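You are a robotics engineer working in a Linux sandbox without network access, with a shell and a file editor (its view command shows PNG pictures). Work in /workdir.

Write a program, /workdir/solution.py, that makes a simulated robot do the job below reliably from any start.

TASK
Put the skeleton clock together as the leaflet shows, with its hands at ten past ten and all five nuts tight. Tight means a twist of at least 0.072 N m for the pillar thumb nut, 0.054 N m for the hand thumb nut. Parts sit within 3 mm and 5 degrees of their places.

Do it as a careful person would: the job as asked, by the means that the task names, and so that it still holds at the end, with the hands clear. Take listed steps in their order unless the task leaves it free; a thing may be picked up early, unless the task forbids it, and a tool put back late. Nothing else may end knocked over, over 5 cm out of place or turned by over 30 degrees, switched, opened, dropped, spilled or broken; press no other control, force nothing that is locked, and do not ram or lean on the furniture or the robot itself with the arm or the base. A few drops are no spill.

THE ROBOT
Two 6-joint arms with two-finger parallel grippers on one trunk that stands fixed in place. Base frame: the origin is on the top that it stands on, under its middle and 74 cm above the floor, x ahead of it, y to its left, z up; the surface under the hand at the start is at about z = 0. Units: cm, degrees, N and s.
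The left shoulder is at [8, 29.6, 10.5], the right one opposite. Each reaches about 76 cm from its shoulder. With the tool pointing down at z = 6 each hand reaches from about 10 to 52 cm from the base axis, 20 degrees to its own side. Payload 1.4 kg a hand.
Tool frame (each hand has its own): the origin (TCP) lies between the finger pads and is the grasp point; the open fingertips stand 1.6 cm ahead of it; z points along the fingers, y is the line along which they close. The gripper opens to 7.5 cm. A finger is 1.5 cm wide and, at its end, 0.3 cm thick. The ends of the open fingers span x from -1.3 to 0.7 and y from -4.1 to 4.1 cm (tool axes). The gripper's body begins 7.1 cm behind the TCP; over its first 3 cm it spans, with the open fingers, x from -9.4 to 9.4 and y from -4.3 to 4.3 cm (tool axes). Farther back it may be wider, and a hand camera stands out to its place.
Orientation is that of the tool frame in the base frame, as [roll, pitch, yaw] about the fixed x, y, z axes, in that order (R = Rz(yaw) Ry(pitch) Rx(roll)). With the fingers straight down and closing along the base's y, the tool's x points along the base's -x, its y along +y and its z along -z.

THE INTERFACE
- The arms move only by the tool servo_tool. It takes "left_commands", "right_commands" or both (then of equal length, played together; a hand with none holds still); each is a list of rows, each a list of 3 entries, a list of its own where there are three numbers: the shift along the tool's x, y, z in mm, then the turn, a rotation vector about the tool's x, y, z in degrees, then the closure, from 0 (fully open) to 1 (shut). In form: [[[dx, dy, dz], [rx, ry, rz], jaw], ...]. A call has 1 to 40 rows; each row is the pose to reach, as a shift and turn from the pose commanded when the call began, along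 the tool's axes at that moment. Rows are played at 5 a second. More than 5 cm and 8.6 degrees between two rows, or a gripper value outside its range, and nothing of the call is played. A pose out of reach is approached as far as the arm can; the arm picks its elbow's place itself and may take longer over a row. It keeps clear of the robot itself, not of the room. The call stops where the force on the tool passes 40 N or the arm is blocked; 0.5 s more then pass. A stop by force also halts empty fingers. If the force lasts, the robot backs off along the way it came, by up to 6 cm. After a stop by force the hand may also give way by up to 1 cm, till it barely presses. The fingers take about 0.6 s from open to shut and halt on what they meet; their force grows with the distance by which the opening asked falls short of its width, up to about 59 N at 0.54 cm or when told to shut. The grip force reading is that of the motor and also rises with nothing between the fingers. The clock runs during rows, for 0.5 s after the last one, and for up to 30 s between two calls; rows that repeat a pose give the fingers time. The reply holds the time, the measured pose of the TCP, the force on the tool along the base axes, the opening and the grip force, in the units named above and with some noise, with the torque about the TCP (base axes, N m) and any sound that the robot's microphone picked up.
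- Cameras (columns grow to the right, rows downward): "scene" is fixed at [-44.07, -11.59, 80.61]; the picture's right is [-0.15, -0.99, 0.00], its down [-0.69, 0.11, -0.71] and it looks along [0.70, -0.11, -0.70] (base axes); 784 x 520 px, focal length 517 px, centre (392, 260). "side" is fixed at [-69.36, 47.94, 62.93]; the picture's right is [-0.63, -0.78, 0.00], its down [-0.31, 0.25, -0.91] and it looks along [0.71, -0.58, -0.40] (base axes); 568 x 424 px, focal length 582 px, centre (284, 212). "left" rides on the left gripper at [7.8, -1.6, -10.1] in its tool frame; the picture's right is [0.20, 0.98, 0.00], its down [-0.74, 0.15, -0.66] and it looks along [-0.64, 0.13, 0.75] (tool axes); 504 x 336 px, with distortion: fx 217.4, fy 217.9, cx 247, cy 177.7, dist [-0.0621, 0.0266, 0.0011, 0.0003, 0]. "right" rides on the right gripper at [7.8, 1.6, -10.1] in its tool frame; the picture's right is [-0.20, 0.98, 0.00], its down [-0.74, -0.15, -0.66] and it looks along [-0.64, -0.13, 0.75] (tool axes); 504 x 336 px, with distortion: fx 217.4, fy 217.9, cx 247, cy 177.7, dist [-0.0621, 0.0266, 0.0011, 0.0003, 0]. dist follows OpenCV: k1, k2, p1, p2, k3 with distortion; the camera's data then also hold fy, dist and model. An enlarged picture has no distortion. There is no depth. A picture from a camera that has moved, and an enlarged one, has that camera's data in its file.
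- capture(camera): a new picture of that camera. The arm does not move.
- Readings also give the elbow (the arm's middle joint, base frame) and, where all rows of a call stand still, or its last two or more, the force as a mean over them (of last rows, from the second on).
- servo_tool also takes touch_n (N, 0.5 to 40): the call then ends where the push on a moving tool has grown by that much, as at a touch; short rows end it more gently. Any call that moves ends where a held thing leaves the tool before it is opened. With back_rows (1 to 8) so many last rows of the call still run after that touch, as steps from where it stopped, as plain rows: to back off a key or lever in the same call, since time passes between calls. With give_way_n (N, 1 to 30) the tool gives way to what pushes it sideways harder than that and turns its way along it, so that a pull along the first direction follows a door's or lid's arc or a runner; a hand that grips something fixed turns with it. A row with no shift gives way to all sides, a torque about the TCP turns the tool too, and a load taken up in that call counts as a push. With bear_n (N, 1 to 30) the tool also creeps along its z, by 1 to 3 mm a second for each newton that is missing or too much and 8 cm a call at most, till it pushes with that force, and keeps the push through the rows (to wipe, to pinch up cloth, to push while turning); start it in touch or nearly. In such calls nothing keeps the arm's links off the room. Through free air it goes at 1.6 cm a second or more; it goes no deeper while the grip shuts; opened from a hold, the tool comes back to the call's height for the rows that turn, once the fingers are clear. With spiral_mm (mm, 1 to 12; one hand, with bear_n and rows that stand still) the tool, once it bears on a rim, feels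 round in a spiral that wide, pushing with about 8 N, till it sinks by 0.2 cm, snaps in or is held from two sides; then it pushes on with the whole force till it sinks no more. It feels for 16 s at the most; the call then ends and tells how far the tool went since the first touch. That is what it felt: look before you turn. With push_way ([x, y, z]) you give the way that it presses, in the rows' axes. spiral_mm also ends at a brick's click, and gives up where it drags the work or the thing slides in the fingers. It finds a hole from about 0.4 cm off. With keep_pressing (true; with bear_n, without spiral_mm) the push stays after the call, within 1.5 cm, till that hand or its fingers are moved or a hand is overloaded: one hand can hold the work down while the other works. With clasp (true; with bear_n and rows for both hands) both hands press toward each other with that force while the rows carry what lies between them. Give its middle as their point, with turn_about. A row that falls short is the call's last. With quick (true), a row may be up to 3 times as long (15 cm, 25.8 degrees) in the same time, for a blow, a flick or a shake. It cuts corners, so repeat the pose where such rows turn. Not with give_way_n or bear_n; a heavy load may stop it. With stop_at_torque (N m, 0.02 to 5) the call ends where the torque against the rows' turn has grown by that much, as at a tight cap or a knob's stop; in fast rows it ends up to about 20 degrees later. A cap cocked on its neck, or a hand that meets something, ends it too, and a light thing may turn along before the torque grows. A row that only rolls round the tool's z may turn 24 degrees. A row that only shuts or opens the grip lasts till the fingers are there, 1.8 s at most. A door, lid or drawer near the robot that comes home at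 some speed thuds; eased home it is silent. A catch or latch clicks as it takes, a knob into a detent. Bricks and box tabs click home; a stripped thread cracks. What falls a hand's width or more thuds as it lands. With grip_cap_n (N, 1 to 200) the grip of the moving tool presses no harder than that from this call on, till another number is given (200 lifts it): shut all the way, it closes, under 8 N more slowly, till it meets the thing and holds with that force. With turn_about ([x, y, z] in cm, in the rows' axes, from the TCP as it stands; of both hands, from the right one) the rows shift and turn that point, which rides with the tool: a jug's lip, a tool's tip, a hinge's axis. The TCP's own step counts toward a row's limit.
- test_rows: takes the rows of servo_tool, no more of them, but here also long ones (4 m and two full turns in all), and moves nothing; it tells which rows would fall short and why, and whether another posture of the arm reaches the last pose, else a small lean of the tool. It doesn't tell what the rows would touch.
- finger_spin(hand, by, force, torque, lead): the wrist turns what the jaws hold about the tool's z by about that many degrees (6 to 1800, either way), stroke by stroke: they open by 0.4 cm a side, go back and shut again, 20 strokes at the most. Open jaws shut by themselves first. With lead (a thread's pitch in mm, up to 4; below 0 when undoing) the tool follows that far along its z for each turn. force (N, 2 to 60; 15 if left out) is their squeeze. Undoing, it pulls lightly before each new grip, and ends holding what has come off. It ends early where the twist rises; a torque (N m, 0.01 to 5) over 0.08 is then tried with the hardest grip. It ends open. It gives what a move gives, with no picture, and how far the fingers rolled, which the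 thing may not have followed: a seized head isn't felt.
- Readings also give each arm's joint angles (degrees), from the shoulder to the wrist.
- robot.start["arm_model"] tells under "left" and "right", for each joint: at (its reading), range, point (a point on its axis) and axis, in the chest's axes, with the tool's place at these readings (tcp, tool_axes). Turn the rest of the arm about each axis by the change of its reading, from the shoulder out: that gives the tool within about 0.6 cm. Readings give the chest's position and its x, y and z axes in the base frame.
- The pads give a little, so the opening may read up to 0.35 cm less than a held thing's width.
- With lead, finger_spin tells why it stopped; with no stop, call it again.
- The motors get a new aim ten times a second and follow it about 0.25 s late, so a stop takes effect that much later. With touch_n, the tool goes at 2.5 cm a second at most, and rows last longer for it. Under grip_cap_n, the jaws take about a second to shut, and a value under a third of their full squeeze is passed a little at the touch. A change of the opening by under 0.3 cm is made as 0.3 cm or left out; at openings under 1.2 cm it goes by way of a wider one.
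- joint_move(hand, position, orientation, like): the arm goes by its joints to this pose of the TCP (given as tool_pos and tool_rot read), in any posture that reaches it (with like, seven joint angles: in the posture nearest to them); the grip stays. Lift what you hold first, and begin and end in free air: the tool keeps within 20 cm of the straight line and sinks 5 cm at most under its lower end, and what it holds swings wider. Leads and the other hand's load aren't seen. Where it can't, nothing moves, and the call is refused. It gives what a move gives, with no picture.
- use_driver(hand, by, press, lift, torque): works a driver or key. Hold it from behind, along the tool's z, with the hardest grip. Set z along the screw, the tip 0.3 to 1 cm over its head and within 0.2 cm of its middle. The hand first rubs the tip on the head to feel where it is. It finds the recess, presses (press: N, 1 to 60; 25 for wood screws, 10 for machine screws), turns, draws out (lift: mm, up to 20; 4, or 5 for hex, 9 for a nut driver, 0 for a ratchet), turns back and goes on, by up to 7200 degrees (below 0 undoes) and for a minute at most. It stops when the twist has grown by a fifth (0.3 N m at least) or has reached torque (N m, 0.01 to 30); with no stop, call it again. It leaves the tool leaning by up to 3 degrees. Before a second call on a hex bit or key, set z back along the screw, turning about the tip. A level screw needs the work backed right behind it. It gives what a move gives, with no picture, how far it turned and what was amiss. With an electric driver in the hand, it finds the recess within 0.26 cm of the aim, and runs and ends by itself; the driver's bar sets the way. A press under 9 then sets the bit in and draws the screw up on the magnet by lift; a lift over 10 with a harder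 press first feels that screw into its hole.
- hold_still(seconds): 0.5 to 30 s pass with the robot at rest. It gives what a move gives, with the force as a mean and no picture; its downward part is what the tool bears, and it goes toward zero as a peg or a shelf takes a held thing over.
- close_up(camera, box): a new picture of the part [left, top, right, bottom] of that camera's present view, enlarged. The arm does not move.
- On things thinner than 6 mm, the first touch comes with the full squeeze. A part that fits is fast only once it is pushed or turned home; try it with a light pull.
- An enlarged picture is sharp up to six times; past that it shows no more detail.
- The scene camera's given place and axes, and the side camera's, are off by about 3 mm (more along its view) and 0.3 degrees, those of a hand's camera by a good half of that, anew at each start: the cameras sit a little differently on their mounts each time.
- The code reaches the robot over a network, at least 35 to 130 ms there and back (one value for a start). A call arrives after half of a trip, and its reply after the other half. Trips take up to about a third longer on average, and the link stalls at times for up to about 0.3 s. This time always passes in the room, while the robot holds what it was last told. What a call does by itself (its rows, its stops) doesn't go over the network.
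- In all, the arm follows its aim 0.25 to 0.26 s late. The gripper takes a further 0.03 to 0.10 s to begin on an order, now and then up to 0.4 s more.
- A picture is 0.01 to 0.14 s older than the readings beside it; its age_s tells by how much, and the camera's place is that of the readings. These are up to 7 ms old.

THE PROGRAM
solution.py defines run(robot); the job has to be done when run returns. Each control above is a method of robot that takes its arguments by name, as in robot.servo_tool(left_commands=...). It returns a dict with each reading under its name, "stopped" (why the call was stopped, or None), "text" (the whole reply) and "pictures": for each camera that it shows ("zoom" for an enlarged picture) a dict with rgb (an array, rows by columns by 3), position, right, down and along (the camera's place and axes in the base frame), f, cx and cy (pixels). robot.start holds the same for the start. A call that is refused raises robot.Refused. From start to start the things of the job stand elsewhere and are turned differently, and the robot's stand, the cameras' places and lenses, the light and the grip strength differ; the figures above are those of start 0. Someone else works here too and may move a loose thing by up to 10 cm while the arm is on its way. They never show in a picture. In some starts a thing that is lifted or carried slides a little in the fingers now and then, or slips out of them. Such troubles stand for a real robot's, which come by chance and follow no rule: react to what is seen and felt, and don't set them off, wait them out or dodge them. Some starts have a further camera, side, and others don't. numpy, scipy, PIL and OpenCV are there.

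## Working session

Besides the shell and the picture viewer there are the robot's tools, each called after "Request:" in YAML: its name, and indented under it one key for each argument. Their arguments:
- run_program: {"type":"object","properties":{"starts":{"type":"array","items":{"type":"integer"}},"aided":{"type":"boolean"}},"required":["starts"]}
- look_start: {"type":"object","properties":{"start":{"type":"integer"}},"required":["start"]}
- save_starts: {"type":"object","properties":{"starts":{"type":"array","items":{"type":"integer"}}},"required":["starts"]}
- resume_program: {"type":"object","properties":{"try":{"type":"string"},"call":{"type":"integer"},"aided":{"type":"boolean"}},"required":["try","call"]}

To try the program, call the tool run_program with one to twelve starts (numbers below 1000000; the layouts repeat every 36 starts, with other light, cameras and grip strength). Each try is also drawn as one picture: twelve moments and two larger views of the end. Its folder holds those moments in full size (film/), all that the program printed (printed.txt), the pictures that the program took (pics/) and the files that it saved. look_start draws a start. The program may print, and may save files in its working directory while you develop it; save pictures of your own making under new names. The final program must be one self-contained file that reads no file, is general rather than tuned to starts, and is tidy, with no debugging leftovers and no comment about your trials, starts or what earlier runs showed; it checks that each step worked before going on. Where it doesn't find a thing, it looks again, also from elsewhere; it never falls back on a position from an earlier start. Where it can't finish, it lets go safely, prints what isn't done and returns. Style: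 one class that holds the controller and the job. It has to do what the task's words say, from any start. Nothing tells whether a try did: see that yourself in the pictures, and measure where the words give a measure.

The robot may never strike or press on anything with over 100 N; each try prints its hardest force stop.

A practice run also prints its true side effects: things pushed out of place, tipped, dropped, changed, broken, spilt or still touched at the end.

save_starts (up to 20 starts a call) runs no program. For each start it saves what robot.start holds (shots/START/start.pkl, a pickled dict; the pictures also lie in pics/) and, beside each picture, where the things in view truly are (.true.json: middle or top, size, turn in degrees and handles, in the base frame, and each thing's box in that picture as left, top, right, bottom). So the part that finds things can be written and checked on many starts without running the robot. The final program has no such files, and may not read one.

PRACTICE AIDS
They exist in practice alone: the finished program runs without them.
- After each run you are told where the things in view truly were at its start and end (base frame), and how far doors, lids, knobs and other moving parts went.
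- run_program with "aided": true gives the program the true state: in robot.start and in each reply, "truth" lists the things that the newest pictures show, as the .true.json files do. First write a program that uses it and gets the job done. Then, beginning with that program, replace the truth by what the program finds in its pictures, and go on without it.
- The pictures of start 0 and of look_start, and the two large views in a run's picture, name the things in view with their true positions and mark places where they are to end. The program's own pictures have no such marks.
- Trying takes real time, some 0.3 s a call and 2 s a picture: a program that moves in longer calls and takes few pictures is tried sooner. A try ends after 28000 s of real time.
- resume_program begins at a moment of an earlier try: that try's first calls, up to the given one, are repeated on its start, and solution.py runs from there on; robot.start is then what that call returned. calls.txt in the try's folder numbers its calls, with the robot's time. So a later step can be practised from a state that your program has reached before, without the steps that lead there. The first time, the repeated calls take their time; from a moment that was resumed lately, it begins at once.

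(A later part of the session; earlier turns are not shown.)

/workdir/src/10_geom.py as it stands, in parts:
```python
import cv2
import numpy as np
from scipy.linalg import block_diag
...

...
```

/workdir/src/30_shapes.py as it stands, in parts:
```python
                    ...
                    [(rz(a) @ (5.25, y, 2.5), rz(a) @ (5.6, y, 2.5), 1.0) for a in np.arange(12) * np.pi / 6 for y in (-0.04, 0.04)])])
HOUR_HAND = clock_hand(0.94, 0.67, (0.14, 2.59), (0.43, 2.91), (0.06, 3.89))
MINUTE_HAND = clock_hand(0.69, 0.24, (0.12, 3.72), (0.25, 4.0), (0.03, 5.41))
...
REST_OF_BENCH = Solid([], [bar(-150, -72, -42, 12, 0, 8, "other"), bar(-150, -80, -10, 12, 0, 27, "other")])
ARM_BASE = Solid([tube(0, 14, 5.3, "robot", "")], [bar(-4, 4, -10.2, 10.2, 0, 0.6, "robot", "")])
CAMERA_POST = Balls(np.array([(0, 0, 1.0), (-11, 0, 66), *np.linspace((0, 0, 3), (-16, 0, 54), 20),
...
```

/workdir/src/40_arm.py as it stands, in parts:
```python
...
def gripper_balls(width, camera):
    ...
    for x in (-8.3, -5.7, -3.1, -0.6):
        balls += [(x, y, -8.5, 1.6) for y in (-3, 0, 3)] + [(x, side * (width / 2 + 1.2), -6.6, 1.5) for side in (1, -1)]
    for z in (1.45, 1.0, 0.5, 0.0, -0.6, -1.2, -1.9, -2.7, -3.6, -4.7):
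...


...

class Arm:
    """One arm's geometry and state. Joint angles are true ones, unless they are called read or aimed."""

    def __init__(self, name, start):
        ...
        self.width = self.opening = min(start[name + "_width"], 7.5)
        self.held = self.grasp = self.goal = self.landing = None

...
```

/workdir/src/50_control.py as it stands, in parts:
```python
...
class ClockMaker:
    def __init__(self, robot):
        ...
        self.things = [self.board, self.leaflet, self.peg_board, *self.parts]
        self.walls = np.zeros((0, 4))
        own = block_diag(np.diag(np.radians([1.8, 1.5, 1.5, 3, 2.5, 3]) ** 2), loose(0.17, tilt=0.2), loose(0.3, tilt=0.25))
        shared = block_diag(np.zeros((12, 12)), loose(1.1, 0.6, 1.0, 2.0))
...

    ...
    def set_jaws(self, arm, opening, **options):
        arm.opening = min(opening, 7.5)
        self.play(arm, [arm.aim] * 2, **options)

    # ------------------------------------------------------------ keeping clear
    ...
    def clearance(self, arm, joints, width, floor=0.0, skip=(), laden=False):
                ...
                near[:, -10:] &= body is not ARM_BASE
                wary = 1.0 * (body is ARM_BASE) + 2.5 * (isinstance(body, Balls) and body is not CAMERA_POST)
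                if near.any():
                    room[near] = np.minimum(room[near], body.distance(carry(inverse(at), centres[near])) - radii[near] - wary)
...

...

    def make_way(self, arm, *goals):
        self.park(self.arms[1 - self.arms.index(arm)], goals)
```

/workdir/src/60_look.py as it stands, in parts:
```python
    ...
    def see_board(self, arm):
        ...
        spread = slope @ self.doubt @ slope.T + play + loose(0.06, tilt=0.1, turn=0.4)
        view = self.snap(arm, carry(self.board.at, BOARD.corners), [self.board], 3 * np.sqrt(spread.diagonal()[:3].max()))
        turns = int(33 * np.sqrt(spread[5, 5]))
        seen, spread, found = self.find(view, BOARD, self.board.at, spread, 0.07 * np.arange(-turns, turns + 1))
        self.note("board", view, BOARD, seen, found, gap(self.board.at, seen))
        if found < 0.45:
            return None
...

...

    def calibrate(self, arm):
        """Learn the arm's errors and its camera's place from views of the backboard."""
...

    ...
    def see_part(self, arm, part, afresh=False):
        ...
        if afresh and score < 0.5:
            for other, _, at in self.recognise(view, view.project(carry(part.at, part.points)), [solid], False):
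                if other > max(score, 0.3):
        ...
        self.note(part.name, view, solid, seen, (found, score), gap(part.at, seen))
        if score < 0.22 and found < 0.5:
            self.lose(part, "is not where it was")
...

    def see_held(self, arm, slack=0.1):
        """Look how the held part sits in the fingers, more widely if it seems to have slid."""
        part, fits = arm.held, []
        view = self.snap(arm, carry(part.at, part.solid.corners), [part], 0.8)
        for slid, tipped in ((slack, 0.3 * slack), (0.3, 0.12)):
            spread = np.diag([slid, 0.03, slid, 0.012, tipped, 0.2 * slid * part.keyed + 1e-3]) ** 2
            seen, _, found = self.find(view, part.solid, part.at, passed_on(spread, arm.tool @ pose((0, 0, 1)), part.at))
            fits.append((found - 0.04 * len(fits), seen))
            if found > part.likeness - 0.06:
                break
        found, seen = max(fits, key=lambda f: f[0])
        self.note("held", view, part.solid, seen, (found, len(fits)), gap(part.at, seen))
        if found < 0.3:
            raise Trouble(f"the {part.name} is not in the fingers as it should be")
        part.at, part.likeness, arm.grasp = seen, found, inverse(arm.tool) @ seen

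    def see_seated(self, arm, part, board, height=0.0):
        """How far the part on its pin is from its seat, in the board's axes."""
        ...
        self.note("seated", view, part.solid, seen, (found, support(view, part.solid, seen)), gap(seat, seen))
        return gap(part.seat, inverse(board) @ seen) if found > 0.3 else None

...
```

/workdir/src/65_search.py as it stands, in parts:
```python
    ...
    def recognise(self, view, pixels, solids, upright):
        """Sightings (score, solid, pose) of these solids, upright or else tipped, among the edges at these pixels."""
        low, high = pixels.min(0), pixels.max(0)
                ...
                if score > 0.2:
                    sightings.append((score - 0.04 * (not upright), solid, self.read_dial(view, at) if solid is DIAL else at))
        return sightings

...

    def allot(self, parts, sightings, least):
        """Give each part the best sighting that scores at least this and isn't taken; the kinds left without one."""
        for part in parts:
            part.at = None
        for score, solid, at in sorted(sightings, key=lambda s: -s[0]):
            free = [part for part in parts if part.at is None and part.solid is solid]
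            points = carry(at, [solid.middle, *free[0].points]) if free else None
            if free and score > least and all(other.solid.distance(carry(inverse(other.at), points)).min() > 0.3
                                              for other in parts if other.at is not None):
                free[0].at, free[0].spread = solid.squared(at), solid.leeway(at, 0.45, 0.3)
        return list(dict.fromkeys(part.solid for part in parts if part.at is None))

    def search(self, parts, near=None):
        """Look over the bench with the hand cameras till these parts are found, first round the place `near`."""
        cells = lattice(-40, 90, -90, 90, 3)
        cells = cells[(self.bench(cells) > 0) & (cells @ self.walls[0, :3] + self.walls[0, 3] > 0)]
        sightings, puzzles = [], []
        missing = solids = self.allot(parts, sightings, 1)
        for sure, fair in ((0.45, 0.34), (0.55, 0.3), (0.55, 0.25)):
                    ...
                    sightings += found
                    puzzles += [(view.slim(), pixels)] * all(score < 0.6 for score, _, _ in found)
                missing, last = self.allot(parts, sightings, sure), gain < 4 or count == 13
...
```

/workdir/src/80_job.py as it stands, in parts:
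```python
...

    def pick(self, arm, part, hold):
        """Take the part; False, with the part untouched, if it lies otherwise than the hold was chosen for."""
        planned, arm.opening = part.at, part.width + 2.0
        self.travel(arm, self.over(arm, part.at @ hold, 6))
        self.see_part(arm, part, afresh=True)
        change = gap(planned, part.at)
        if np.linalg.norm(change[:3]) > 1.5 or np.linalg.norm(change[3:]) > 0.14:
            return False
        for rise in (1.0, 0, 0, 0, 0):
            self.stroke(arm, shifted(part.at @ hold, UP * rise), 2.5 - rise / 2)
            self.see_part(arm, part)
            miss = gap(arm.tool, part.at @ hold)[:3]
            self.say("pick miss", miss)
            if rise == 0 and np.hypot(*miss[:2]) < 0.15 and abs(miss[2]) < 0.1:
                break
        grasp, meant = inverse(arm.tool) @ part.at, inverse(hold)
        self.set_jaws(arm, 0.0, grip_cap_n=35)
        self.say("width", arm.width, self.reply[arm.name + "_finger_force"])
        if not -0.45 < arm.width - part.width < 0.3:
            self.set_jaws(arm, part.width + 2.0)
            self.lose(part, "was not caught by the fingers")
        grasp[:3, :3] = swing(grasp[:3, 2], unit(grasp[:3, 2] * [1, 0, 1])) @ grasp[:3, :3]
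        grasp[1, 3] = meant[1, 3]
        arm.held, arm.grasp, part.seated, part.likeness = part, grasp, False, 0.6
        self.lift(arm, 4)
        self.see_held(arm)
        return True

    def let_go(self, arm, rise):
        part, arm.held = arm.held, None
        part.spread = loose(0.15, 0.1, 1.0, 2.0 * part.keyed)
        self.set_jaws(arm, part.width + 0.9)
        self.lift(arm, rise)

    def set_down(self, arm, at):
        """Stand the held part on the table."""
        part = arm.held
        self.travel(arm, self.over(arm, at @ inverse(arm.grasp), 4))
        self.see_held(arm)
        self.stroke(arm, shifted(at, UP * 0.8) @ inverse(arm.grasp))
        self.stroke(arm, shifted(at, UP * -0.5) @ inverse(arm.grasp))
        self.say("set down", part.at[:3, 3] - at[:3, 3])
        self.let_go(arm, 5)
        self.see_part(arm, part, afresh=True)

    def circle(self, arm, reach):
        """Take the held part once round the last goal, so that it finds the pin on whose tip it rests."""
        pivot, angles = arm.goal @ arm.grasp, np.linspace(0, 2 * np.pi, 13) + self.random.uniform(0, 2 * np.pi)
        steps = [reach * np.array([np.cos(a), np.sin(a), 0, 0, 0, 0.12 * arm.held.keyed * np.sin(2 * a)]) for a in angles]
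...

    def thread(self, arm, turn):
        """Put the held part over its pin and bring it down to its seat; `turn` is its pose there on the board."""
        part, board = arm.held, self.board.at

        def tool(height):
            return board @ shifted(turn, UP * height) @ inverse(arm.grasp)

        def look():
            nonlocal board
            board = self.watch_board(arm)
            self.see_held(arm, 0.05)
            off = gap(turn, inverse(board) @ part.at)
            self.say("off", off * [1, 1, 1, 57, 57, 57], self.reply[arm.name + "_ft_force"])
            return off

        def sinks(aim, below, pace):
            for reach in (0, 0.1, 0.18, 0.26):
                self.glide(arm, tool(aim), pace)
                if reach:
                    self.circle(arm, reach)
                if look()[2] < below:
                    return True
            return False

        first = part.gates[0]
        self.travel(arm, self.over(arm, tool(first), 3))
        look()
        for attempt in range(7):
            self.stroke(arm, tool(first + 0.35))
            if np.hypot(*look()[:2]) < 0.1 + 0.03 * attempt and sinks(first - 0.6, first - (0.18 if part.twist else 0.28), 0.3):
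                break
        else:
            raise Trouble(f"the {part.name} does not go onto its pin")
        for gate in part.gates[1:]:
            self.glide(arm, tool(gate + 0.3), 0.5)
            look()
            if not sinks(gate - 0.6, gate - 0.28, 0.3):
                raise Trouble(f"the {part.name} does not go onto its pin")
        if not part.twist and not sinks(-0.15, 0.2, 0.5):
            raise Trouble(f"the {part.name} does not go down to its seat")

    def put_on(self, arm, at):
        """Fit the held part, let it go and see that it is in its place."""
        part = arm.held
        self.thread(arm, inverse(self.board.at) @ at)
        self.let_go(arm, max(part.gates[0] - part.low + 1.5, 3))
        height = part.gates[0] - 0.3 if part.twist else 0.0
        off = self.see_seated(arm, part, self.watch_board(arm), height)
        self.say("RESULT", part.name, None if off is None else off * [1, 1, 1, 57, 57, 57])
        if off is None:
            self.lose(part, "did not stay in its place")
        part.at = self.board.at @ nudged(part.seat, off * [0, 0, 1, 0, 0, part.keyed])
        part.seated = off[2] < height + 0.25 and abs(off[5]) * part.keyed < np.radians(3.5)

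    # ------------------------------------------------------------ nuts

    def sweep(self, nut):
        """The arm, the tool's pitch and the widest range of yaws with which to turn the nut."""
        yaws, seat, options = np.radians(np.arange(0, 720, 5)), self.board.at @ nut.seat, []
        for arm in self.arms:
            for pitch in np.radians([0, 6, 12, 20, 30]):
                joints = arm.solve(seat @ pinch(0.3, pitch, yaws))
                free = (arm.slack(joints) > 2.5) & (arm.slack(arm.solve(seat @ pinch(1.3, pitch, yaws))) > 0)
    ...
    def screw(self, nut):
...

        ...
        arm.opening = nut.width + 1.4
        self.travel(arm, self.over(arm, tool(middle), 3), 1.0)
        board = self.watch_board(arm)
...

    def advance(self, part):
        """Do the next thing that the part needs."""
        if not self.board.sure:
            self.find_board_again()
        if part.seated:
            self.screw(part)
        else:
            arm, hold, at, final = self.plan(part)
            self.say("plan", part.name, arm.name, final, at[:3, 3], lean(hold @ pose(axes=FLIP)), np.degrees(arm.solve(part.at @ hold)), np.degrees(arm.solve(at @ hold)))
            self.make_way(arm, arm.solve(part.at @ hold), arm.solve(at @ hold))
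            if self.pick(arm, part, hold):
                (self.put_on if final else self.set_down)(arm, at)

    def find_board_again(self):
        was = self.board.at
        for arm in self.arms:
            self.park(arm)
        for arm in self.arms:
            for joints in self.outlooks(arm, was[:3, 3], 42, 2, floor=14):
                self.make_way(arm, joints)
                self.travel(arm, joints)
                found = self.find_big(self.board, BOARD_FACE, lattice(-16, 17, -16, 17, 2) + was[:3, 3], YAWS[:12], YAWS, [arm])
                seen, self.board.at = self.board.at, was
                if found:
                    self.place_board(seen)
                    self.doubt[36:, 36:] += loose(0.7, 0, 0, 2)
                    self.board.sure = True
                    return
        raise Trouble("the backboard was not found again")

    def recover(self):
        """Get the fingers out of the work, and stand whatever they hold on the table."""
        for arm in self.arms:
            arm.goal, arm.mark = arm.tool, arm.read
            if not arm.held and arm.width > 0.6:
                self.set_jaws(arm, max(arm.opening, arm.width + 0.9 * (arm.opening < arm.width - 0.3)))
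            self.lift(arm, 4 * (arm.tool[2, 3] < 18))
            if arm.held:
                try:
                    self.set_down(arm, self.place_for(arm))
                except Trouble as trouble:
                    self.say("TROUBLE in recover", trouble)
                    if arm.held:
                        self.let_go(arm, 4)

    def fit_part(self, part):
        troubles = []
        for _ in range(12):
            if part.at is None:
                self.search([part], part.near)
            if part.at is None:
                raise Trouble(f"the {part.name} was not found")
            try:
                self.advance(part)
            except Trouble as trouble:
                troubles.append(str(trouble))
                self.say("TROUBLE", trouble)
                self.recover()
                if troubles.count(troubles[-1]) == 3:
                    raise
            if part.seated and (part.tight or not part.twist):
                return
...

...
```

```bash
cd /workdir; cp -r src tmp/src_036; cat > tmp/ed.py <<'EOF'
def sub(f,old,new):
    p='/workdir/src/'+f; s=open(p).read(); assert s.count(old)==1,(f,old[:60],s.count(old)); open(p,'w').write(s.replace(old,new))
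def swap(f,name,new):
    import re
    p='/workdir/src/'+f; s=open(p).read()
    m=re.search(r'^    def '+name+r'\(.*?(?=^    def |^    # -----|\Z)',s,re.S|re.M); assert m,(f,name)
    tail='\n' if m.end()<len(s) else ''
    open(p,'w').write(s[:m.start()]+(new.strip('\n')+'\n'+tail if new else '')+s[m.end():])
EOF
cat > tmp/e1.py <<'EOF'
exec(open('/workdir/tmp/ed.py').read())
sub('40_arm.py',"[(x, side * (width / 2 + 1.2), -6.6, 1.5) for side in (1, -1)]","[(x, side * (width / 2 + 1.2), -6.6, 1.5) for side in (1, 0, -1)]")
sub('40_arm.py','''class Arm:
''','''def side_pinch(height, pitch, yaw):
    """Tool poses that take an upright axis from its side at that height, the fingertips a little past it."""
    return pose(UP * height, rz(yaw) @ ry(-pitch) @ FLIP) @ pose((-0.06, 0, 0.3 - TIP))


class Arm:
''')
sub('30_shapes.py','ARM_BASE = Solid([tube(0, 14, 5.3,','ARM_BASE = Solid([tube(0, 20, 5.3,')
sub('30_shapes.py','''HOUR_HAND = clock_hand''','''BOARD_WITH_DIAL = Solid(BOARD.tubes + [(x, y, lo + PILLAR_TOP + 0.22, hi + PILLAR_TOP + 0.22, *rest)
                                       for x, y, lo, hi, *rest in DIAL.tubes[:2]], BOARD.blocks)
HOUR_HAND = clock_hand''')
sub('50_control.py','''        self.walls = np.zeros((0, 4))
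''','''        self.walls, self.aimed, self.shunned = np.zeros((0, 4)), [], []
''')
sub('50_control.py','''                wary = 1.0 * (body is ARM_BASE) + 2.5 * (isinstance(body, Balls) and body is not CAMERA_POST)
''','''                wary = 2.5 * (isinstance(body, Balls) and body is not CAMERA_POST)
                wary += (1.0 if at[1, 3] == arm.base[1] else 3.0) * (body is ARM_BASE)
''')
sub('50_control.py','''        arm.opening = min(opening, 7.5)
        self.play(arm, [arm.aim] * 2, **options)
''','''        """Open or shut the fingers, with the joints' aims in the middle of their friction so that none creeps."""
        arm.opening = min(opening, 7.5)
        self.play(arm, [arm.read + (arm.band[0] - arm.band[1]) / 2] * 2, **options)
''')
sub('50_control.py','''    def make_way(self, arm, *goals):
        self.park(self.arms[1 - self.arms.index(arm)], goals)
''','''    def make_way(self, arm, *goals):
        self.park(self.arms[1 - self.arms.index(arm)], goals)
''')
swap('60_look.py','find','''
    def find(self, view, solid, at, spread, turns=(0.0,), pivot=None):
        """The best fit (pose, covariance, share of edges found) near a pose that is known as `spread` says.

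        The search starts from these turns about the pivot's z axis, or else about the upright.
        """
        pivot = pose(carry(at, solid.middle)) if pivot is None else pivot
        reach = 3 * np.sqrt(np.linalg.eigvalsh(spread[:3, :3])[-1])
        guesses = [at]
        if reach > 0.45:
            grain = min(max(solid.radius / 25, 0.06), 0.25)
            turned = [pivot @ pose(axes=rz(turn)) @ inverse(pivot) @ at for turn in turns]
            guesses = [guess for _, guess in slide(view, solid, turned, reach, grain=grain)]
            reach = 0.25 + 0.07 * solid.radius * (reach > 2)
        fits = [fit([view], solid, guess, spread, max(reach, 0.2), mean=at) for guess in guesses]
        return max(fits, key=lambda f: f[2], default=(at, spread, 0.0))
''')
sub('60_look.py','''        view = self.snap(arm, carry(self.board.at, BOARD.corners), [self.board], 3 * np.sqrt(spread.diagonal()[:3].max()))
        turns = int(33 * np.sqrt(spread[5, 5]))
        seen, spread, found = self.find(view, BOARD, self.board.at, spread, 0.07 * np.arange(-turns, turns + 1))
        self.note("board", view, BOARD, seen, found, gap(self.board.at, seen))
''','''        dial = [part for part in self.parts if part.solid is DIAL and part.seated]
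        solid, turns = BOARD_WITH_DIAL if dial else BOARD, int(33 * np.sqrt(spread[5, 5]))
        view = self.snap(arm, carry(self.board.at, BOARD.corners), [self.board, *dial], 3 * np.sqrt(spread.diagonal()[:3].max()))
        seen, spread, found = self.find(view, solid, self.board.at, spread, 0.07 * np.arange(-turns, turns + 1))
        self.note("board", view, solid, seen, found, gap(self.board.at, seen))
''')
sub('60_look.py','''    def calibrate(self, arm):''','''    def visits(self, target, distance, floor=FLOOR):
        """Take the arms, the nearer one first, to places from which they see the target; yields the arm at each."""
        for arm in sorted(self.arms, key=lambda arm: np.linalg.norm(arm.base - target)):
            self.make_way(arm)
            for joints in self.outlooks(arm, target, distance, 2, floor=floor):
                self.make_way(arm, joints)
                self.travel(arm, joints)
                yield arm

    def calibrate(self, arm):''')
sub('60_look.py','''        if score < 0.22 and found < 0.5:''','''        if score < 0.22 + 0.1 * afresh and found < 0.5:''')
swap('60_look.py','see_held','''
    def see_held(self, arm, slack=0.1):
        """Look how the held part sits in the fingers, more widely if it seems to have slid; False if it isn't seen."""
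        part, pads, fits = arm.held, arm.tool @ pose((0, 0, 1)), []
        view = self.snap(arm, carry(part.at, part.solid.corners), [part], 0.8)
        for slid, tipped, turns in ((slack, 0.3 * slack, 0), (0.3, 0.12, 0), (0.4, 0.3, 4)):
            spread = passed_on(np.diag([slid, 0.03, slid, 0.012, tipped, 0.2 * slid * part.keyed + 1e-3]) ** 2, pads, part.at)
            seen, _, found = self.find(view, part.solid, part.at, spread, 0.13 * np.arange(-turns, turns + 1), pads @ pose(axes=rx(np.pi / 2)))
            fits.append((found - 0.04 * len(fits), seen))
            if max(f[0] for f in fits) > part.likeness - 0.06 * len(fits):
                break
        found, seen = max(fits, key=lambda f: f[0])
        self.note("held", view, part.solid, seen, (found, len(fits)), gap(part.at, seen))
        if found > 0.3:
            part.at, part.likeness, arm.grasp = seen, found, inverse(arm.tool) @ seen
        return found > 0.3
''')
sub('60_look.py','''if found > 0.3 else None''','''if found > 0.36 else None''')
sub('65_search.py','''"""Sightings (score, solid, pose) of''','''"""Sightings (score, solid, pose, eye) of''')
sub('65_search.py','''                    sightings.append((score - 0.04 * (not upright), solid, self.read_dial(view, at) if solid is DIAL else at))''','''                    at = self.read_dial(view, at) if solid is DIAL else at
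                    sightings.append((score - 0.04 * (not upright), solid, at, view.frame[:3, 3]))''')
sub('60_look.py','for other, _, at in self.recognise','for other, _, at, _ in self.recognise')
sub('65_search.py','all(score < 0.6 for score, _, _ in found)','all(score < 0.6 for score, *_ in found)')
swap('65_search.py','allot','''
    def allot(self, parts, sightings, least):
        """Give each part the best sighting that scores at least this and isn't taken; the kinds left without one."""
        for part in parts:
            part.at = None
        for score, solid, at, eye in sorted(sightings, key=lambda s: -s[0]):
            part = next((part for part in parts if part.at is None and part.solid is solid), None)
            if part is None or score <= least:
                continue
            middle, points = carry(at, solid.middle), carry(at, [solid.middle, *part.points])
            ray = unit(middle - eye)
            if all(other.solid.distance(carry(inverse(other.at), points)).min() > 0.3
                   and np.linalg.norm(np.cross(carry(other.at, other.solid.middle) - eye, ray)) > 1.5
                   for other in parts if other.at is not None):
                part.at, part.sure = solid.squared(at), score > 0.42 and lean(at) < 6
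                part.spread = solid.leeway(at, 0.45, 0.15) + block_diag(np.outer(ray, ray) * (0.4 / ray[2]) ** 2, np.zeros((3, 3)))
        return list(dict.fromkeys(part.solid for part in parts if part.at is None))
''')
EOF
python3 tmp/e1.py
cat > src/70_plan.py <<'EOF'

    # ------------------------------------------------------------ choosing grasps

    def holds(self, part):
        """Tool poses in the part's frame, by kind of hold and yaw, with a cost for each."""
        sides = [-4.6, 4.6] if part.solid is DIAL else [0.0]
        pitch, side = (a.reshape(-1, 1) for a in np.meshgrid(PITCHES, sides))
        tools = pinch(np.maximum(part.low + 0.15, 0.37 * (pitch > 0.85)), pitch, YAWS, side)
        return tools, ((pitch - 0.25) / 0.6) ** 2 + np.where(self.leeroom(part, tools, 0.5) > 0, 0, np.inf)

    def leeroom(self, part, tools, extra):
        """The gap between the part and the gripper, opened by that much more, at these tool poses in the part's frame."""
        balls = gripper_balls(part.width + extra, (0, 0))
        room = part.solid.distance(carry(tools, balls[:, :3]).reshape(-1, 3)).reshape(*tools.shape[:-2], -1) - balls[:, 3]
        return room.min(-1)

    def rate(self, arm, tools, rises, widths, skip=None):
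        """A cost for coming down to each tool pose past these heights; without `skip`, by reach alone."""
        joints = arm.solve(np.stack([shifted(tools, UP * rise) for rise in rises]))
        slack, low = arm.slack(joints).min(0), np.nan_to_num(joints[0])
        cost = (low[..., 4] / 0.9) ** 2 + (low[..., 5] / 1.6) ** 2 + np.maximum(-low[..., 2] - 0.5, 0) * 2 + 2 / np.maximum(slack, 1)
        for other, tried in self.shunned:
            cost += 4 * (other is arm) * (np.abs(low - tried).max(-1) < 0.22)
        good = slack > 1.0
        for width in widths if skip is not None else ():
            centres, radii = arm.balls(joints[0, good], width)
            good[good] = (centres[..., 2] - 1.2 * radii).min(1) > 0
            if good.any():
                room = self.clearance(arm, joints[:, good].reshape(-1, 6), width, -0.9, skip + self.arms).reshape(len(rises), -1).min(0)
                cost[good] += 0.5 / np.maximum(room, 0.1) / len(widths)
                good[good] = room > 0.15
        return np.where(good, cost, np.inf)

    def rate_picks(self, part, at, tools):
        """For each arm, a cost for taking the part with these holds where it rests at that pose."""
        room = np.min([self.leeroom(part, shifted(tools, rise * at[2, :3]), extra)
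                       for rise, extra in ((0.45, 2.0), (0.45, 1.2), (1.2, 2.0), (2.2, 2.0))], 0)
        cost = np.where(room > 0.1, 7 * np.maximum(0.45 - room, 0), np.inf) + (tools[..., :3, 1] @ at[2, :3] / 0.2) ** 2
        sunk = self.sunk(carry(at, part.solid.corners))
        at = shifted(at, UP * np.clip(sunk, -0.4 * (sunk > -1), 0.8))
        return [self.rate(arm, at @ tools, [0, 1.5, 3], [part.width + 2.0], [part]) + cost for arm in self.arms]

    def plan(self, part, start):
        """The next move for the part from that pose, if there is one: arm, hold, and its pose at the seat or where to regrasp it."""
        tools, cost = self.holds(part)
        seat = self.board.at @ part.seat
        rises = [0.1, *np.linspace(1.0, part.gates[0] + 1.6, 4)]
        picks = [pick + cost for pick in self.rate_picks(part, start, tools)]
        seats = [self.rate(arm, seat @ tools, rises, [part.width + 0.9, part.width], [part]) + cost for arm in self.arms]

        def join(first, second):
            """Costs by turn of the part between two places, with the best kind of hold and yaw for each."""
            totals = np.array([first + np.roll(second, -turn, 1) for turn in range(len(YAWS))]).reshape(len(YAWS), -1)
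            return totals.min(1), totals.argmin(1)

        def move(arm, choices, turn, at):
            return arm, tools.reshape(-1, 4, 4)[choices[turn]], at @ pose(axes=rz(YAWS[turn]))

        def via(spot, skip):
            at, found = pose(spot), []
            there = [self.rate(arm, at @ tools, [0, 1.5, 3], [part.width + 2.0], skip) + cost for arm in self.arms]
            onward = np.min([join(put, again)[0] for put, again in zip(seats, there)], 0)
            onward = np.minimum(onward if part.keyed else onward.min(), 40 + np.linalg.norm(spot - seat[:3, 3]) / 2)
            for arm, pick, put in zip(self.arms, picks, there):
                totals, choices = join(pick, put)
                turn = (totals + onward).argmin()
                found.append(((totals + onward)[turn] + 2, move(arm, choices, turn, at)))
            return min(found, key=lambda o: o[0])

        options = []
        for arm, pick, put in zip(self.arms, picks, seats):
            totals, choices = join(pick, put)
            turn = 0 if part.keyed else totals.argmin()
            options.append((totals[turn], move(arm, choices, turn, seat)))
        if min(o[0] for o in options) > 9 and np.isfinite(picks).any():
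            spots = sorted(self.free_spots(part), key=lambda spot: via(spot, None)[0])
            options += [via(spot, [part]) for spot in spots[:8]]
        total, chosen = min(options, key=lambda o: o[0])
        return chosen if np.isfinite(total) else None

    def turn_round(self, part):
        """A move that lays a tipped part down where and how an arm can stand it up, if there is one."""
        tools = np.array([side_pinch(part.low + height, pitch, YAWS) for height in (0.3, 0.7, 1.1)
                          for pitch in np.radians([-105, -90, -75, -60, 60, 75, 90, 105])]).reshape(-1, 4, 4)
        cost = np.where(self.leeroom(part, tools, 0.5) > 0.05, 2 * (1 + tools[:, :3, 2] @ part.at[2, :3]) / 0.1, np.inf)
        standing = self.holds(part)[0][np.abs(PITCHES) < 0.8].reshape(-1, 4, 4) if part.solid is not DIAL else tools
        standing = standing[(np.abs(standing[:, :3, 1] @ part.at[2, :3]) < 0.13) & (standing[:, :3, 2] @ part.at[2, :3] < -0.5)]
        places, options = self.placements(part, part.at[:3, :3]), []
        onward = np.min([self.rate(arm, places[:, None] @ standing, [0, 1.5, 3], [part.width + 2.0], [part]) for arm in self.arms], (0, 2), initial=np.inf)
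        places, onward = places[np.isfinite(onward)], onward[np.isfinite(onward)]
        for arm, pick in zip(self.arms, self.rate_picks(part, part.at, tools)):
            for i in np.argsort(pick + cost)[:4]:
                totals = pick[i] + cost[i] + self.rate(arm, places @ tools[i], [0, 1.5, 3], [part.width + 1.0], [part]) + onward
                options += [(total, (arm, tools[i], at)) for total, at in zip(totals, places) if np.isfinite(total)]
        return next((move for _, move in sorted(options, key=lambda o: o[0])[:6] if self.plan(part, move[2])), None)

    def placements(self, part, axes):
        """Poses at free spots of the table in which the part is tipped as these axes say."""
        corners = part.solid.corners @ axes.T
        resting = pose(-axes @ part.solid.middle * [1, 1, 0] - UP * corners[:, 2].min(), axes)
        return np.array([pose(spot, rz(yaw)) @ resting for spot in self.free_spots(part) for yaw in YAWS]).reshape(-1, 4, 4)

    def place_for(self, arm):
        """The pose on the table in which the arm can best leave what it holds: upright, or else as it was found."""
        part = arm.held
        for axes in (np.eye(3), arm.origin[:3, :3]):
            places = self.placements(part, axes)
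            cost = self.rate(arm, places @ inverse(arm.grasp), [0.2, 1.5, 3], [part.width + 1.0], [part])
            if np.isfinite(cost).any():
                return places[np.argmin(cost + 0.05 * np.linalg.norm(places[:, :3, 3] - part.at[:3, 3], axis=1))]
        return arm.origin

    def free_spots(self, part):
        """Places on the table with room for the part and the fingers."""
        grid = np.array([(x, y, 0.0) for x in np.arange(12, 58, 3.0) for y in np.arange(-51, 52, 3.0)])
        grid = grid[np.linalg.norm(grid - self.board.at[:3, 3], axis=1) < 48]
        room = (grid @ self.walls[:, :3].T + self.walls[:, 3]).min(1, initial=99) - 8
        for body, at in self.bodies([part, *self.arms]):
            room = np.minimum(room, body.distance(carry(inverse(at), grid + UP * 0.5)))
        room = np.minimum(room, carry(inverse(self.leaflet.at), grid)[:, 1] + 62)
        room -= np.linalg.norm(part.solid.corners[:, :2], axis=1).max()
        spots = []
        for i in np.argsort(-np.minimum(room, 5) + 0.01 * np.linalg.norm(grid - self.board.at[:3, 3], axis=1)):
            if room[i] > 1.5 and all(np.linalg.norm(grid[i] - spot) > 5 for spot in spots):
                spots.append(grid[i])
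        return spots
EOF
cat > tmp/e2.py <<'EOF'
exec(open('/workdir/tmp/ed.py').read())
sub('40_arm.py','self.held = self.grasp = self.goal = self.landing = None','self.held = self.grasp = self.origin = self.goal = self.landing = None')
swap('80_job.py','over','''
    def approach(self, arm, tool, rise, margin=2.0):
        """Go to the tool pose, raised by as much of that height as the arm can reach."""
        joints = self.line(arm, tool, shifted(tool, UP * rise))[-1]
        self.aimed = [(arm, arm.solve(tool))]
        if arm.slack(joints) <= -1.0:
            raise Trouble("a place is out of reach")
        self.travel(arm, joints, margin)
''')
swap('80_job.py','pick','''
    def pick(self, arm, part, hold):
        """Take the part; False, with the part untouched, if it lies otherwise than the hold was chosen for."""
        planned, arm.opening = part.at, part.width + 2.0
        self.approach(arm, part.at @ hold, 6)
        self.see_part(arm, part, afresh=True)
        change = gap(planned, part.at)
        if np.linalg.norm(change[:3]) > 1.5 or np.linalg.norm(change[3:]) > 0.14:
            return False
        for attempt, rise in enumerate((1.4, 0.8, 0.8, 0.8, 0.8)):
            self.stroke(arm, shifted(part.at @ hold, UP * rise), 2.0)
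            self.see_part(arm, part)
            miss = gap(arm.tool, part.at @ hold)[:3]
            self.say("pick miss", miss + UP * rise)
            if attempt and np.hypot(*miss[:2]) < 0.1 + 0.03 * attempt:
                break
        for _ in range(2):
            self.glide(arm, shifted(arm.goal, UP * miss[2]), 0.3)
            self.see_part(arm, part)
            miss = gap(arm.tool, part.at @ hold)[:3]
            self.say("down miss", miss)
            if not -0.5 < miss[2] < -0.15:
                break
        if miss[2] < -0.35 or np.hypot(*miss[:2]) > 0.4:
            raise Trouble(f"the fingers do not get to the {part.name}")
        before = arm.read
        self.set_jaws(arm, 0.0, grip_cap_n=50 if part.solid.radius > 5 else 35)
        self.say("closing moved", gap(arm.place(before), arm.place(arm.read))[:3])
        self.say("width", arm.width, self.reply[arm.name + "_finger_force"])
        if not -0.45 < arm.width - part.width < 0.3:
            self.set_jaws(arm, part.width + 2.0)
            part.sure = False
            raise Trouble(f"the {part.name} was not caught by the fingers")
        grasp = inverse(arm.place(before + arm.offset)) @ part.at
        grasp[:3, :3] = swing(grasp[:3, 2], unit(grasp[:3, 2] * [1, 0, 1])) @ grasp[:3, :3]
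        grasp[1, 3] = inverse(hold)[1, 3]
        arm.held, arm.grasp, arm.origin, part.seated, part.likeness = part, grasp, part.at, False, 0.6
        self.lift(arm, 4)
        if not self.see_held(arm):
            raise Trouble(f"the {part.name} is not in the fingers as it should be")
        return True
''')
swap('80_job.py','set_down','''
    def set_down(self, arm, at):
        """Put the held part on the table."""
        part = arm.held
        self.approach(arm, at @ inverse(arm.grasp), 4)
        self.see_held(arm)
        self.stroke(arm, shifted(at, UP * 1.2) @ inverse(arm.grasp), 2.0)
        self.see_held(arm, 0.05)
        self.glide(arm, shifted(arm.goal, UP * (self.sunk(carry(part.at, part.solid.corners)) - 0.5)), 0.3)
        self.say("set down", part.at[:3, 3] - at[:3, 3])
        self.let_go(arm, 5)
        part.spread = part.solid.leeway(at, 0.3, 0.2)
        self.see_part(arm, part, afresh=True)
''')
swap('80_job.py','thread','''
    def thread(self, arm, turn):
        """Put the held part over its pin and bring it down to its seat; `turn` is its pose there on the board."""
        part, board, first = arm.held, self.board.at, arm.held.gates[0]
        ray = turn[:3, :3] @ unit(-carry(inverse(arm.grasp), arm.mount[:3, 3]))
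        farther = 0.08  # bright edges make a part look a little nearer than it is

        def tool(height):
            return board @ shifted(turn, UP * height - farther * ray) @ inverse(arm.grasp)

        def look():
            nonlocal board
            board = self.watch_board(arm)
            if not self.see_held(arm, 0.05):
                raise Trouble(f"the {part.name} is not in the fingers as it should be")
            off = gap(turn, inverse(board) @ part.at) + [*(farther * ray), 0, 0, 0]
            self.say("off", off * [1, 1, 1, 57, 57, 57], self.reply[arm.name + "_ft_force"])
            return off[:3]

        def sinks(gate, depth, reaches, astray=np.inf):
            """Lower the part past that height, feeling round if it sticks."""
            for reach in reaches:
                self.glide(arm, tool(gate - depth - 0.35), 0.3 if gate else 0.5)
                if reach:
                    self.circle(arm, reach)
                off = look()
                if np.hypot(*off[:2]) > astray or off[2] < gate - depth:
                    return np.hypot(*off[:2]) <= astray
            return False

        self.approach(arm, tool(first), 3)
        look()
        if self.clearance(arm, self.line(arm, tool(0.1), tool(first)), part.width + 0.5, skip=self.arms).min() < -0.25:
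            raise Trouble(f"the {part.name} has turned too far in the fingers")
        self.stroke(arm, tool(first + 1.0), 2.0)
        look()
        misses = 0
        for attempt in range(12):
            self.stroke(arm, tool(first + 0.35), 2.0)
            if np.hypot(*look()[:2]) > 0.1 + 0.02 * attempt:
                continue
            if sinks(first, 0.22 if part.twist else 0.3, (0, 0.1, 0.18)[:misses + 2], 0.33):
                break
            self.glide(arm, shifted(arm.goal, UP * 1.5))
            farther, misses = (0.3, -0.1, 0.08, 0.45)[misses % 4], misses + 1
            self.say("missed the pin", misses)
        else:
            raise Trouble(f"the {part.name} does not go onto its pin")
        for gate in part.gates[1:]:
            self.glide(arm, tool(gate + 0.3), 0.5)
            look()
            if not sinks(gate, 0.3, (0, 0.1, 0.18, 0.26)):
                raise Trouble(f"the {part.name} does not go onto its pin")
        if not part.twist and not sinks(0, -0.17, (0, 0.1, 0.18, 0.26)):
            raise Trouble(f"the {part.name} does not go down to its seat")
''')
swap('80_job.py','put_on','''
    def put_on(self, arm, at):
        """Fit the held part, let it go and see that it is in its place."""
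        part = arm.held
        self.thread(arm, inverse(self.board.at) @ at)
        self.let_go(arm, max(part.gates[0] - part.low + 1.5, 3))
        if not self.check_seat(arm, part):
            self.lose(part, "did not stay in its place")

    def check_seat(self, arm, part):
        """Whether the part is on its pin; it counts as seated if it is also down and turned as it should be."""
        due, board = part.gates[0] - 0.35 if part.twist else 0.0, self.watch_board(arm)
        for height in (due, 0.6 - due):
            off = self.see_seated(arm, part, board, height)
            self.say("RESULT", part.name, None if off is None else off * [1, 1, 1, 57, 57, 57])
            if off is not None:
                part.at, part.spread = self.board.at @ nudged(part.seat, off * [0, 0, 1, 0, 0, part.keyed]), loose(0.1, 0.1, 0.5, 2.0 * part.keyed)
                part.seated, part.sure = off[2] < due + 0.25 and abs(off[5]) * part.keyed < np.radians(3.5), True
                return True
        return False
''')
sub('80_job.py','self.travel(arm, self.over(arm, tool(middle), 3), 1.0)','self.approach(arm, tool(middle), 3, 1.0)')
swap('80_job.py','advance','''
    def advance(self, part):
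        """Do the next thing that the part needs."""
        self.aimed = []
        if not self.board.sure:
            self.find_board_again()
        elif part.at is None:
            self.find_again(part)
        elif not part.sure:
            for arm in islice(self.visits(carry(part.at, part.solid.middle), 22), 2):
                self.see_part(arm, part, afresh=True)
            part.sure = True
        elif part.seated:
            self.screw(part)
        else:
            move = self.plan(part, part.at) or (lean(part.at) > 30 and self.turn_round(part))
            if not move:
                part.sure = False
                raise Trouble(f"the {part.name} cannot be reached")
            arm, hold, at = move
            final = np.linalg.norm(at[:3, 3] - carry(self.board.at, part.seat[:3, 3])) < 0.1
            self.say("plan", part.name, arm.name, final, at[:3, 3], lean(hold @ pose(axes=FLIP)), np.degrees(arm.solve(part.at @ hold)), np.degrees(arm.solve(at @ hold)))
            self.make_way(arm, arm.solve(part.at @ hold), arm.solve(at @ hold))
            if self.pick(arm, part, hold):
                (self.put_on if final else self.set_down)(arm, at)

    def find_again(self, part):
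        """Look for a lost part: on its pin if it was lost there, then all over the bench."""
        seat = carry(self.board.at, part.seat[:3, 3])
        if part.near is not None and np.hypot(*(part.near - seat)[:2]) < 1.5:
            if any(self.check_seat(arm, part) for arm in islice(self.visits(seat, 20), 2)):
                return
        self.search([part], part.near)
        if part.at is None:
            raise Trouble(f"the {part.name} was not found")
''')
swap('80_job.py','find_board_again','''
    def find_board_again(self):
        was = self.board.at
        for arm in self.visits(was[:3, 3], 42, floor=14):
            found = self.find_big(self.board, BOARD_FACE, lattice(-16, 17, -16, 17, 2) + was[:3, 3], YAWS[:12], YAWS, [arm])
            seen, self.board.at = self.board.at, was
            if found:
                self.place_board(seen)
                self.doubt[36:, 36:] += loose(0.7, 0, 0, 2)
                self.board.sure = True
                return
        raise Trouble("the backboard was not found again")
''')
swap('80_job.py','recover','''
    def recover(self):
        """Get the fingers out of the work, and put whatever they hold on the table."""
        for arm in self.arms:
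            arm.goal, arm.mark = arm.tool, arm.read
            if not arm.held and arm.width > 0.6:
                self.set_jaws(arm, max(arm.opening, arm.width + 0.9 * (arm.opening < arm.width - 0.3)))
            self.lift(arm, 4 * (arm.tool[2, 3] < 18))
            for _ in range(4):
                try:
                    if arm.held:
                        self.set_down(arm, self.place_for(arm))
                except Trouble as trouble:
                    self.say("TROUBLE in recover", trouble)
                    self.shunned += self.aimed
''')
swap('80_job.py','fit_part','''
    def fit_part(self, part):
        troubles, self.shunned = [], []
        for _ in range(24):
            try:
                self.advance(part)
            except Trouble as trouble:
                troubles.append(str(trouble))
                self.say("TROUBLE", trouble)
                self.shunned += self.aimed
                self.recover()
                if troubles.count(troubles[-1]) == 4:
                    raise
            if part.seated and (part.tight or not part.twist):
                return
        raise Trouble(f"the {part.name} does not come to rest in its place")
''')
sub('10_geom.py','import cv2\n','from itertools import islice\n\nimport cv2\n')
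EOF
python3 tmp/e2.py
cat > tmp/pl.py <<'EOF'
exec(open('/workdir/dev/fake.py').read())
os.makedirs('/workdir/tmp/w',exist_ok=True); os.chdir('/workdir/tmp/w')
for s in range(int(sys.argv[1]),36,2):
    st=pickle.load(open(f'/workdir/shots/{s}/start.pkl','rb')); st['truth']=allth[s]; c=Dev(Fake(st)); c.say=lambda *a:None; c.cheat(); c.place_walls()
    for a in c.arms: a.read=np.radians([np.sign(a.base[1])*60,-22,5,-15,0,0])
    out=[]; t0=time.time()
    for p in c.parts:
        if p.at is not None:
            for n in range(4):
                m=c.plan(p,p.at)
                if not m: out.append(f'[{p.name} {n} {p.at[:2,3].round()}]'); break
                p.at=m[2]; final=np.linalg.norm(p.at[:3,3]-(c.board.at@p.seat)[:3,3])<.1
                if final: break
            if m and n: out.append(f'{p.name}:{n}'+('' if final else '!!!'))
        p.at=c.board.at@p.seat; p.seated=True
        if p.twist:
            try: a,pi,f,l=c.sweep(p); out.append(f'{a.name[0]}{np.degrees(f-l):.0f}/{np.degrees(pi):.0f}')
            except Trouble as e: out.append(f'[{e}]')
    print(s,round(time.time()-t0),' '.join(out),flush=True)
EOF
(python3 tmp/pl.py 0 > tmp/pl0.txt 2>&1 &) ; python3 tmp/pl.py 1 > tmp/pl1.txt 2>&1; sleep 20; sort -n tmp/pl0.txt tmp/pl1.txt
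```

```text
0 23 r240/0 r240/0 r235/0 r235/0 hour hand:1 minute hand:1 r240/0
1 22 l245/0 l240/0 l235/0 l240/0 l240/0
2 30 r250/0 r240/0 l235/0 r240/0 r240/0
3 31 r245/0 r240/0 r235/0 r240/0 r235/0
4 33 l240/0 r240/0 l235/0 l240/0 l235/0
5 27 l235/0 r240/0 r235/0 r235/0 r240/0
6 25 r235/0 r250/0 r110/0 r240/0 r245/0
7 21 l240/0 l245/0 l70/0 l250/0 hour hand:1 l240/0
8 27 l235/0 l245/0 l115/0 l245/0 hour hand:1 l245/0
9 22 l240/0 l235/0 l235/0 l240/0 l240/0
10 27 r240/0 r245/0 r235/0 r240/0 minute hand:1 r240/0
11 25 l245/0 l235/0 l235/0 l240/0 l235/0
12 28 r240/0 r225/6 l225/6 l235/0 minute hand:1 r135/12
13 25 r230/6 r235/0 r235/0 r230/6 r210/6
14 23 l235/0 r240/0 r235/0 r185/6 r160/6
15 24 r105/0 r240/0 r235/0 r245/0 r240/0
16 26 l235/0 r235/0 r145/20 l230/6 hour hand:1 l135/20
17 26 l240/0 l240/0 l235/0 l240/0 l235/0
18 24 l245/0 l105/0 l245/0 l240/0 l245/0
19 28 l240/0 l240/0 l240/0 l240/0 hour hand:1 minute hand:1 l240/0
20 31 l240/0 l235/0 l235/0 l240/0 l235/0
21 25 l240/0 l240/0 l235/0 l235/0 l235/0
22 29 r240/0 r235/0 r230/0 l235/0 r235/0
23 24 l235/0 l235/0 l250/0 l245/0 minute hand:1 l245/0
24 32 l235/0 l235/0 l245/0 l235/0 dial:1 l240/0
25 29 r240/0 r235/0 r235/0 r240/0 r235/0
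26 22 l155/12 l230/0 l230/6 r105/20 minute hand:1 l125/20
27 32 l240/0 l235/0 l235/0 l240/0 l240/0
28 28 r245/0 r240/0 r240/0 r250/0 r240/0
29 31 l240/0 l235/0 r235/0 l235/0 l230/6
30 23 l240/0 l235/0 l235/0 l235/0 l235/0
31 28 r240/0 r240/0 r240/0 l235/0 r235/0
32 19 r240/0 r230/0 r235/0 r240/0 r240/0
33 31 r240/0 l235/0 l235/0 l240/0 l240/0
34 24 l235/0 r245/0 r240/0 r235/0 r235/0
35 23 l240/0 l235/0 l235/0 l235/0 l235/0
```

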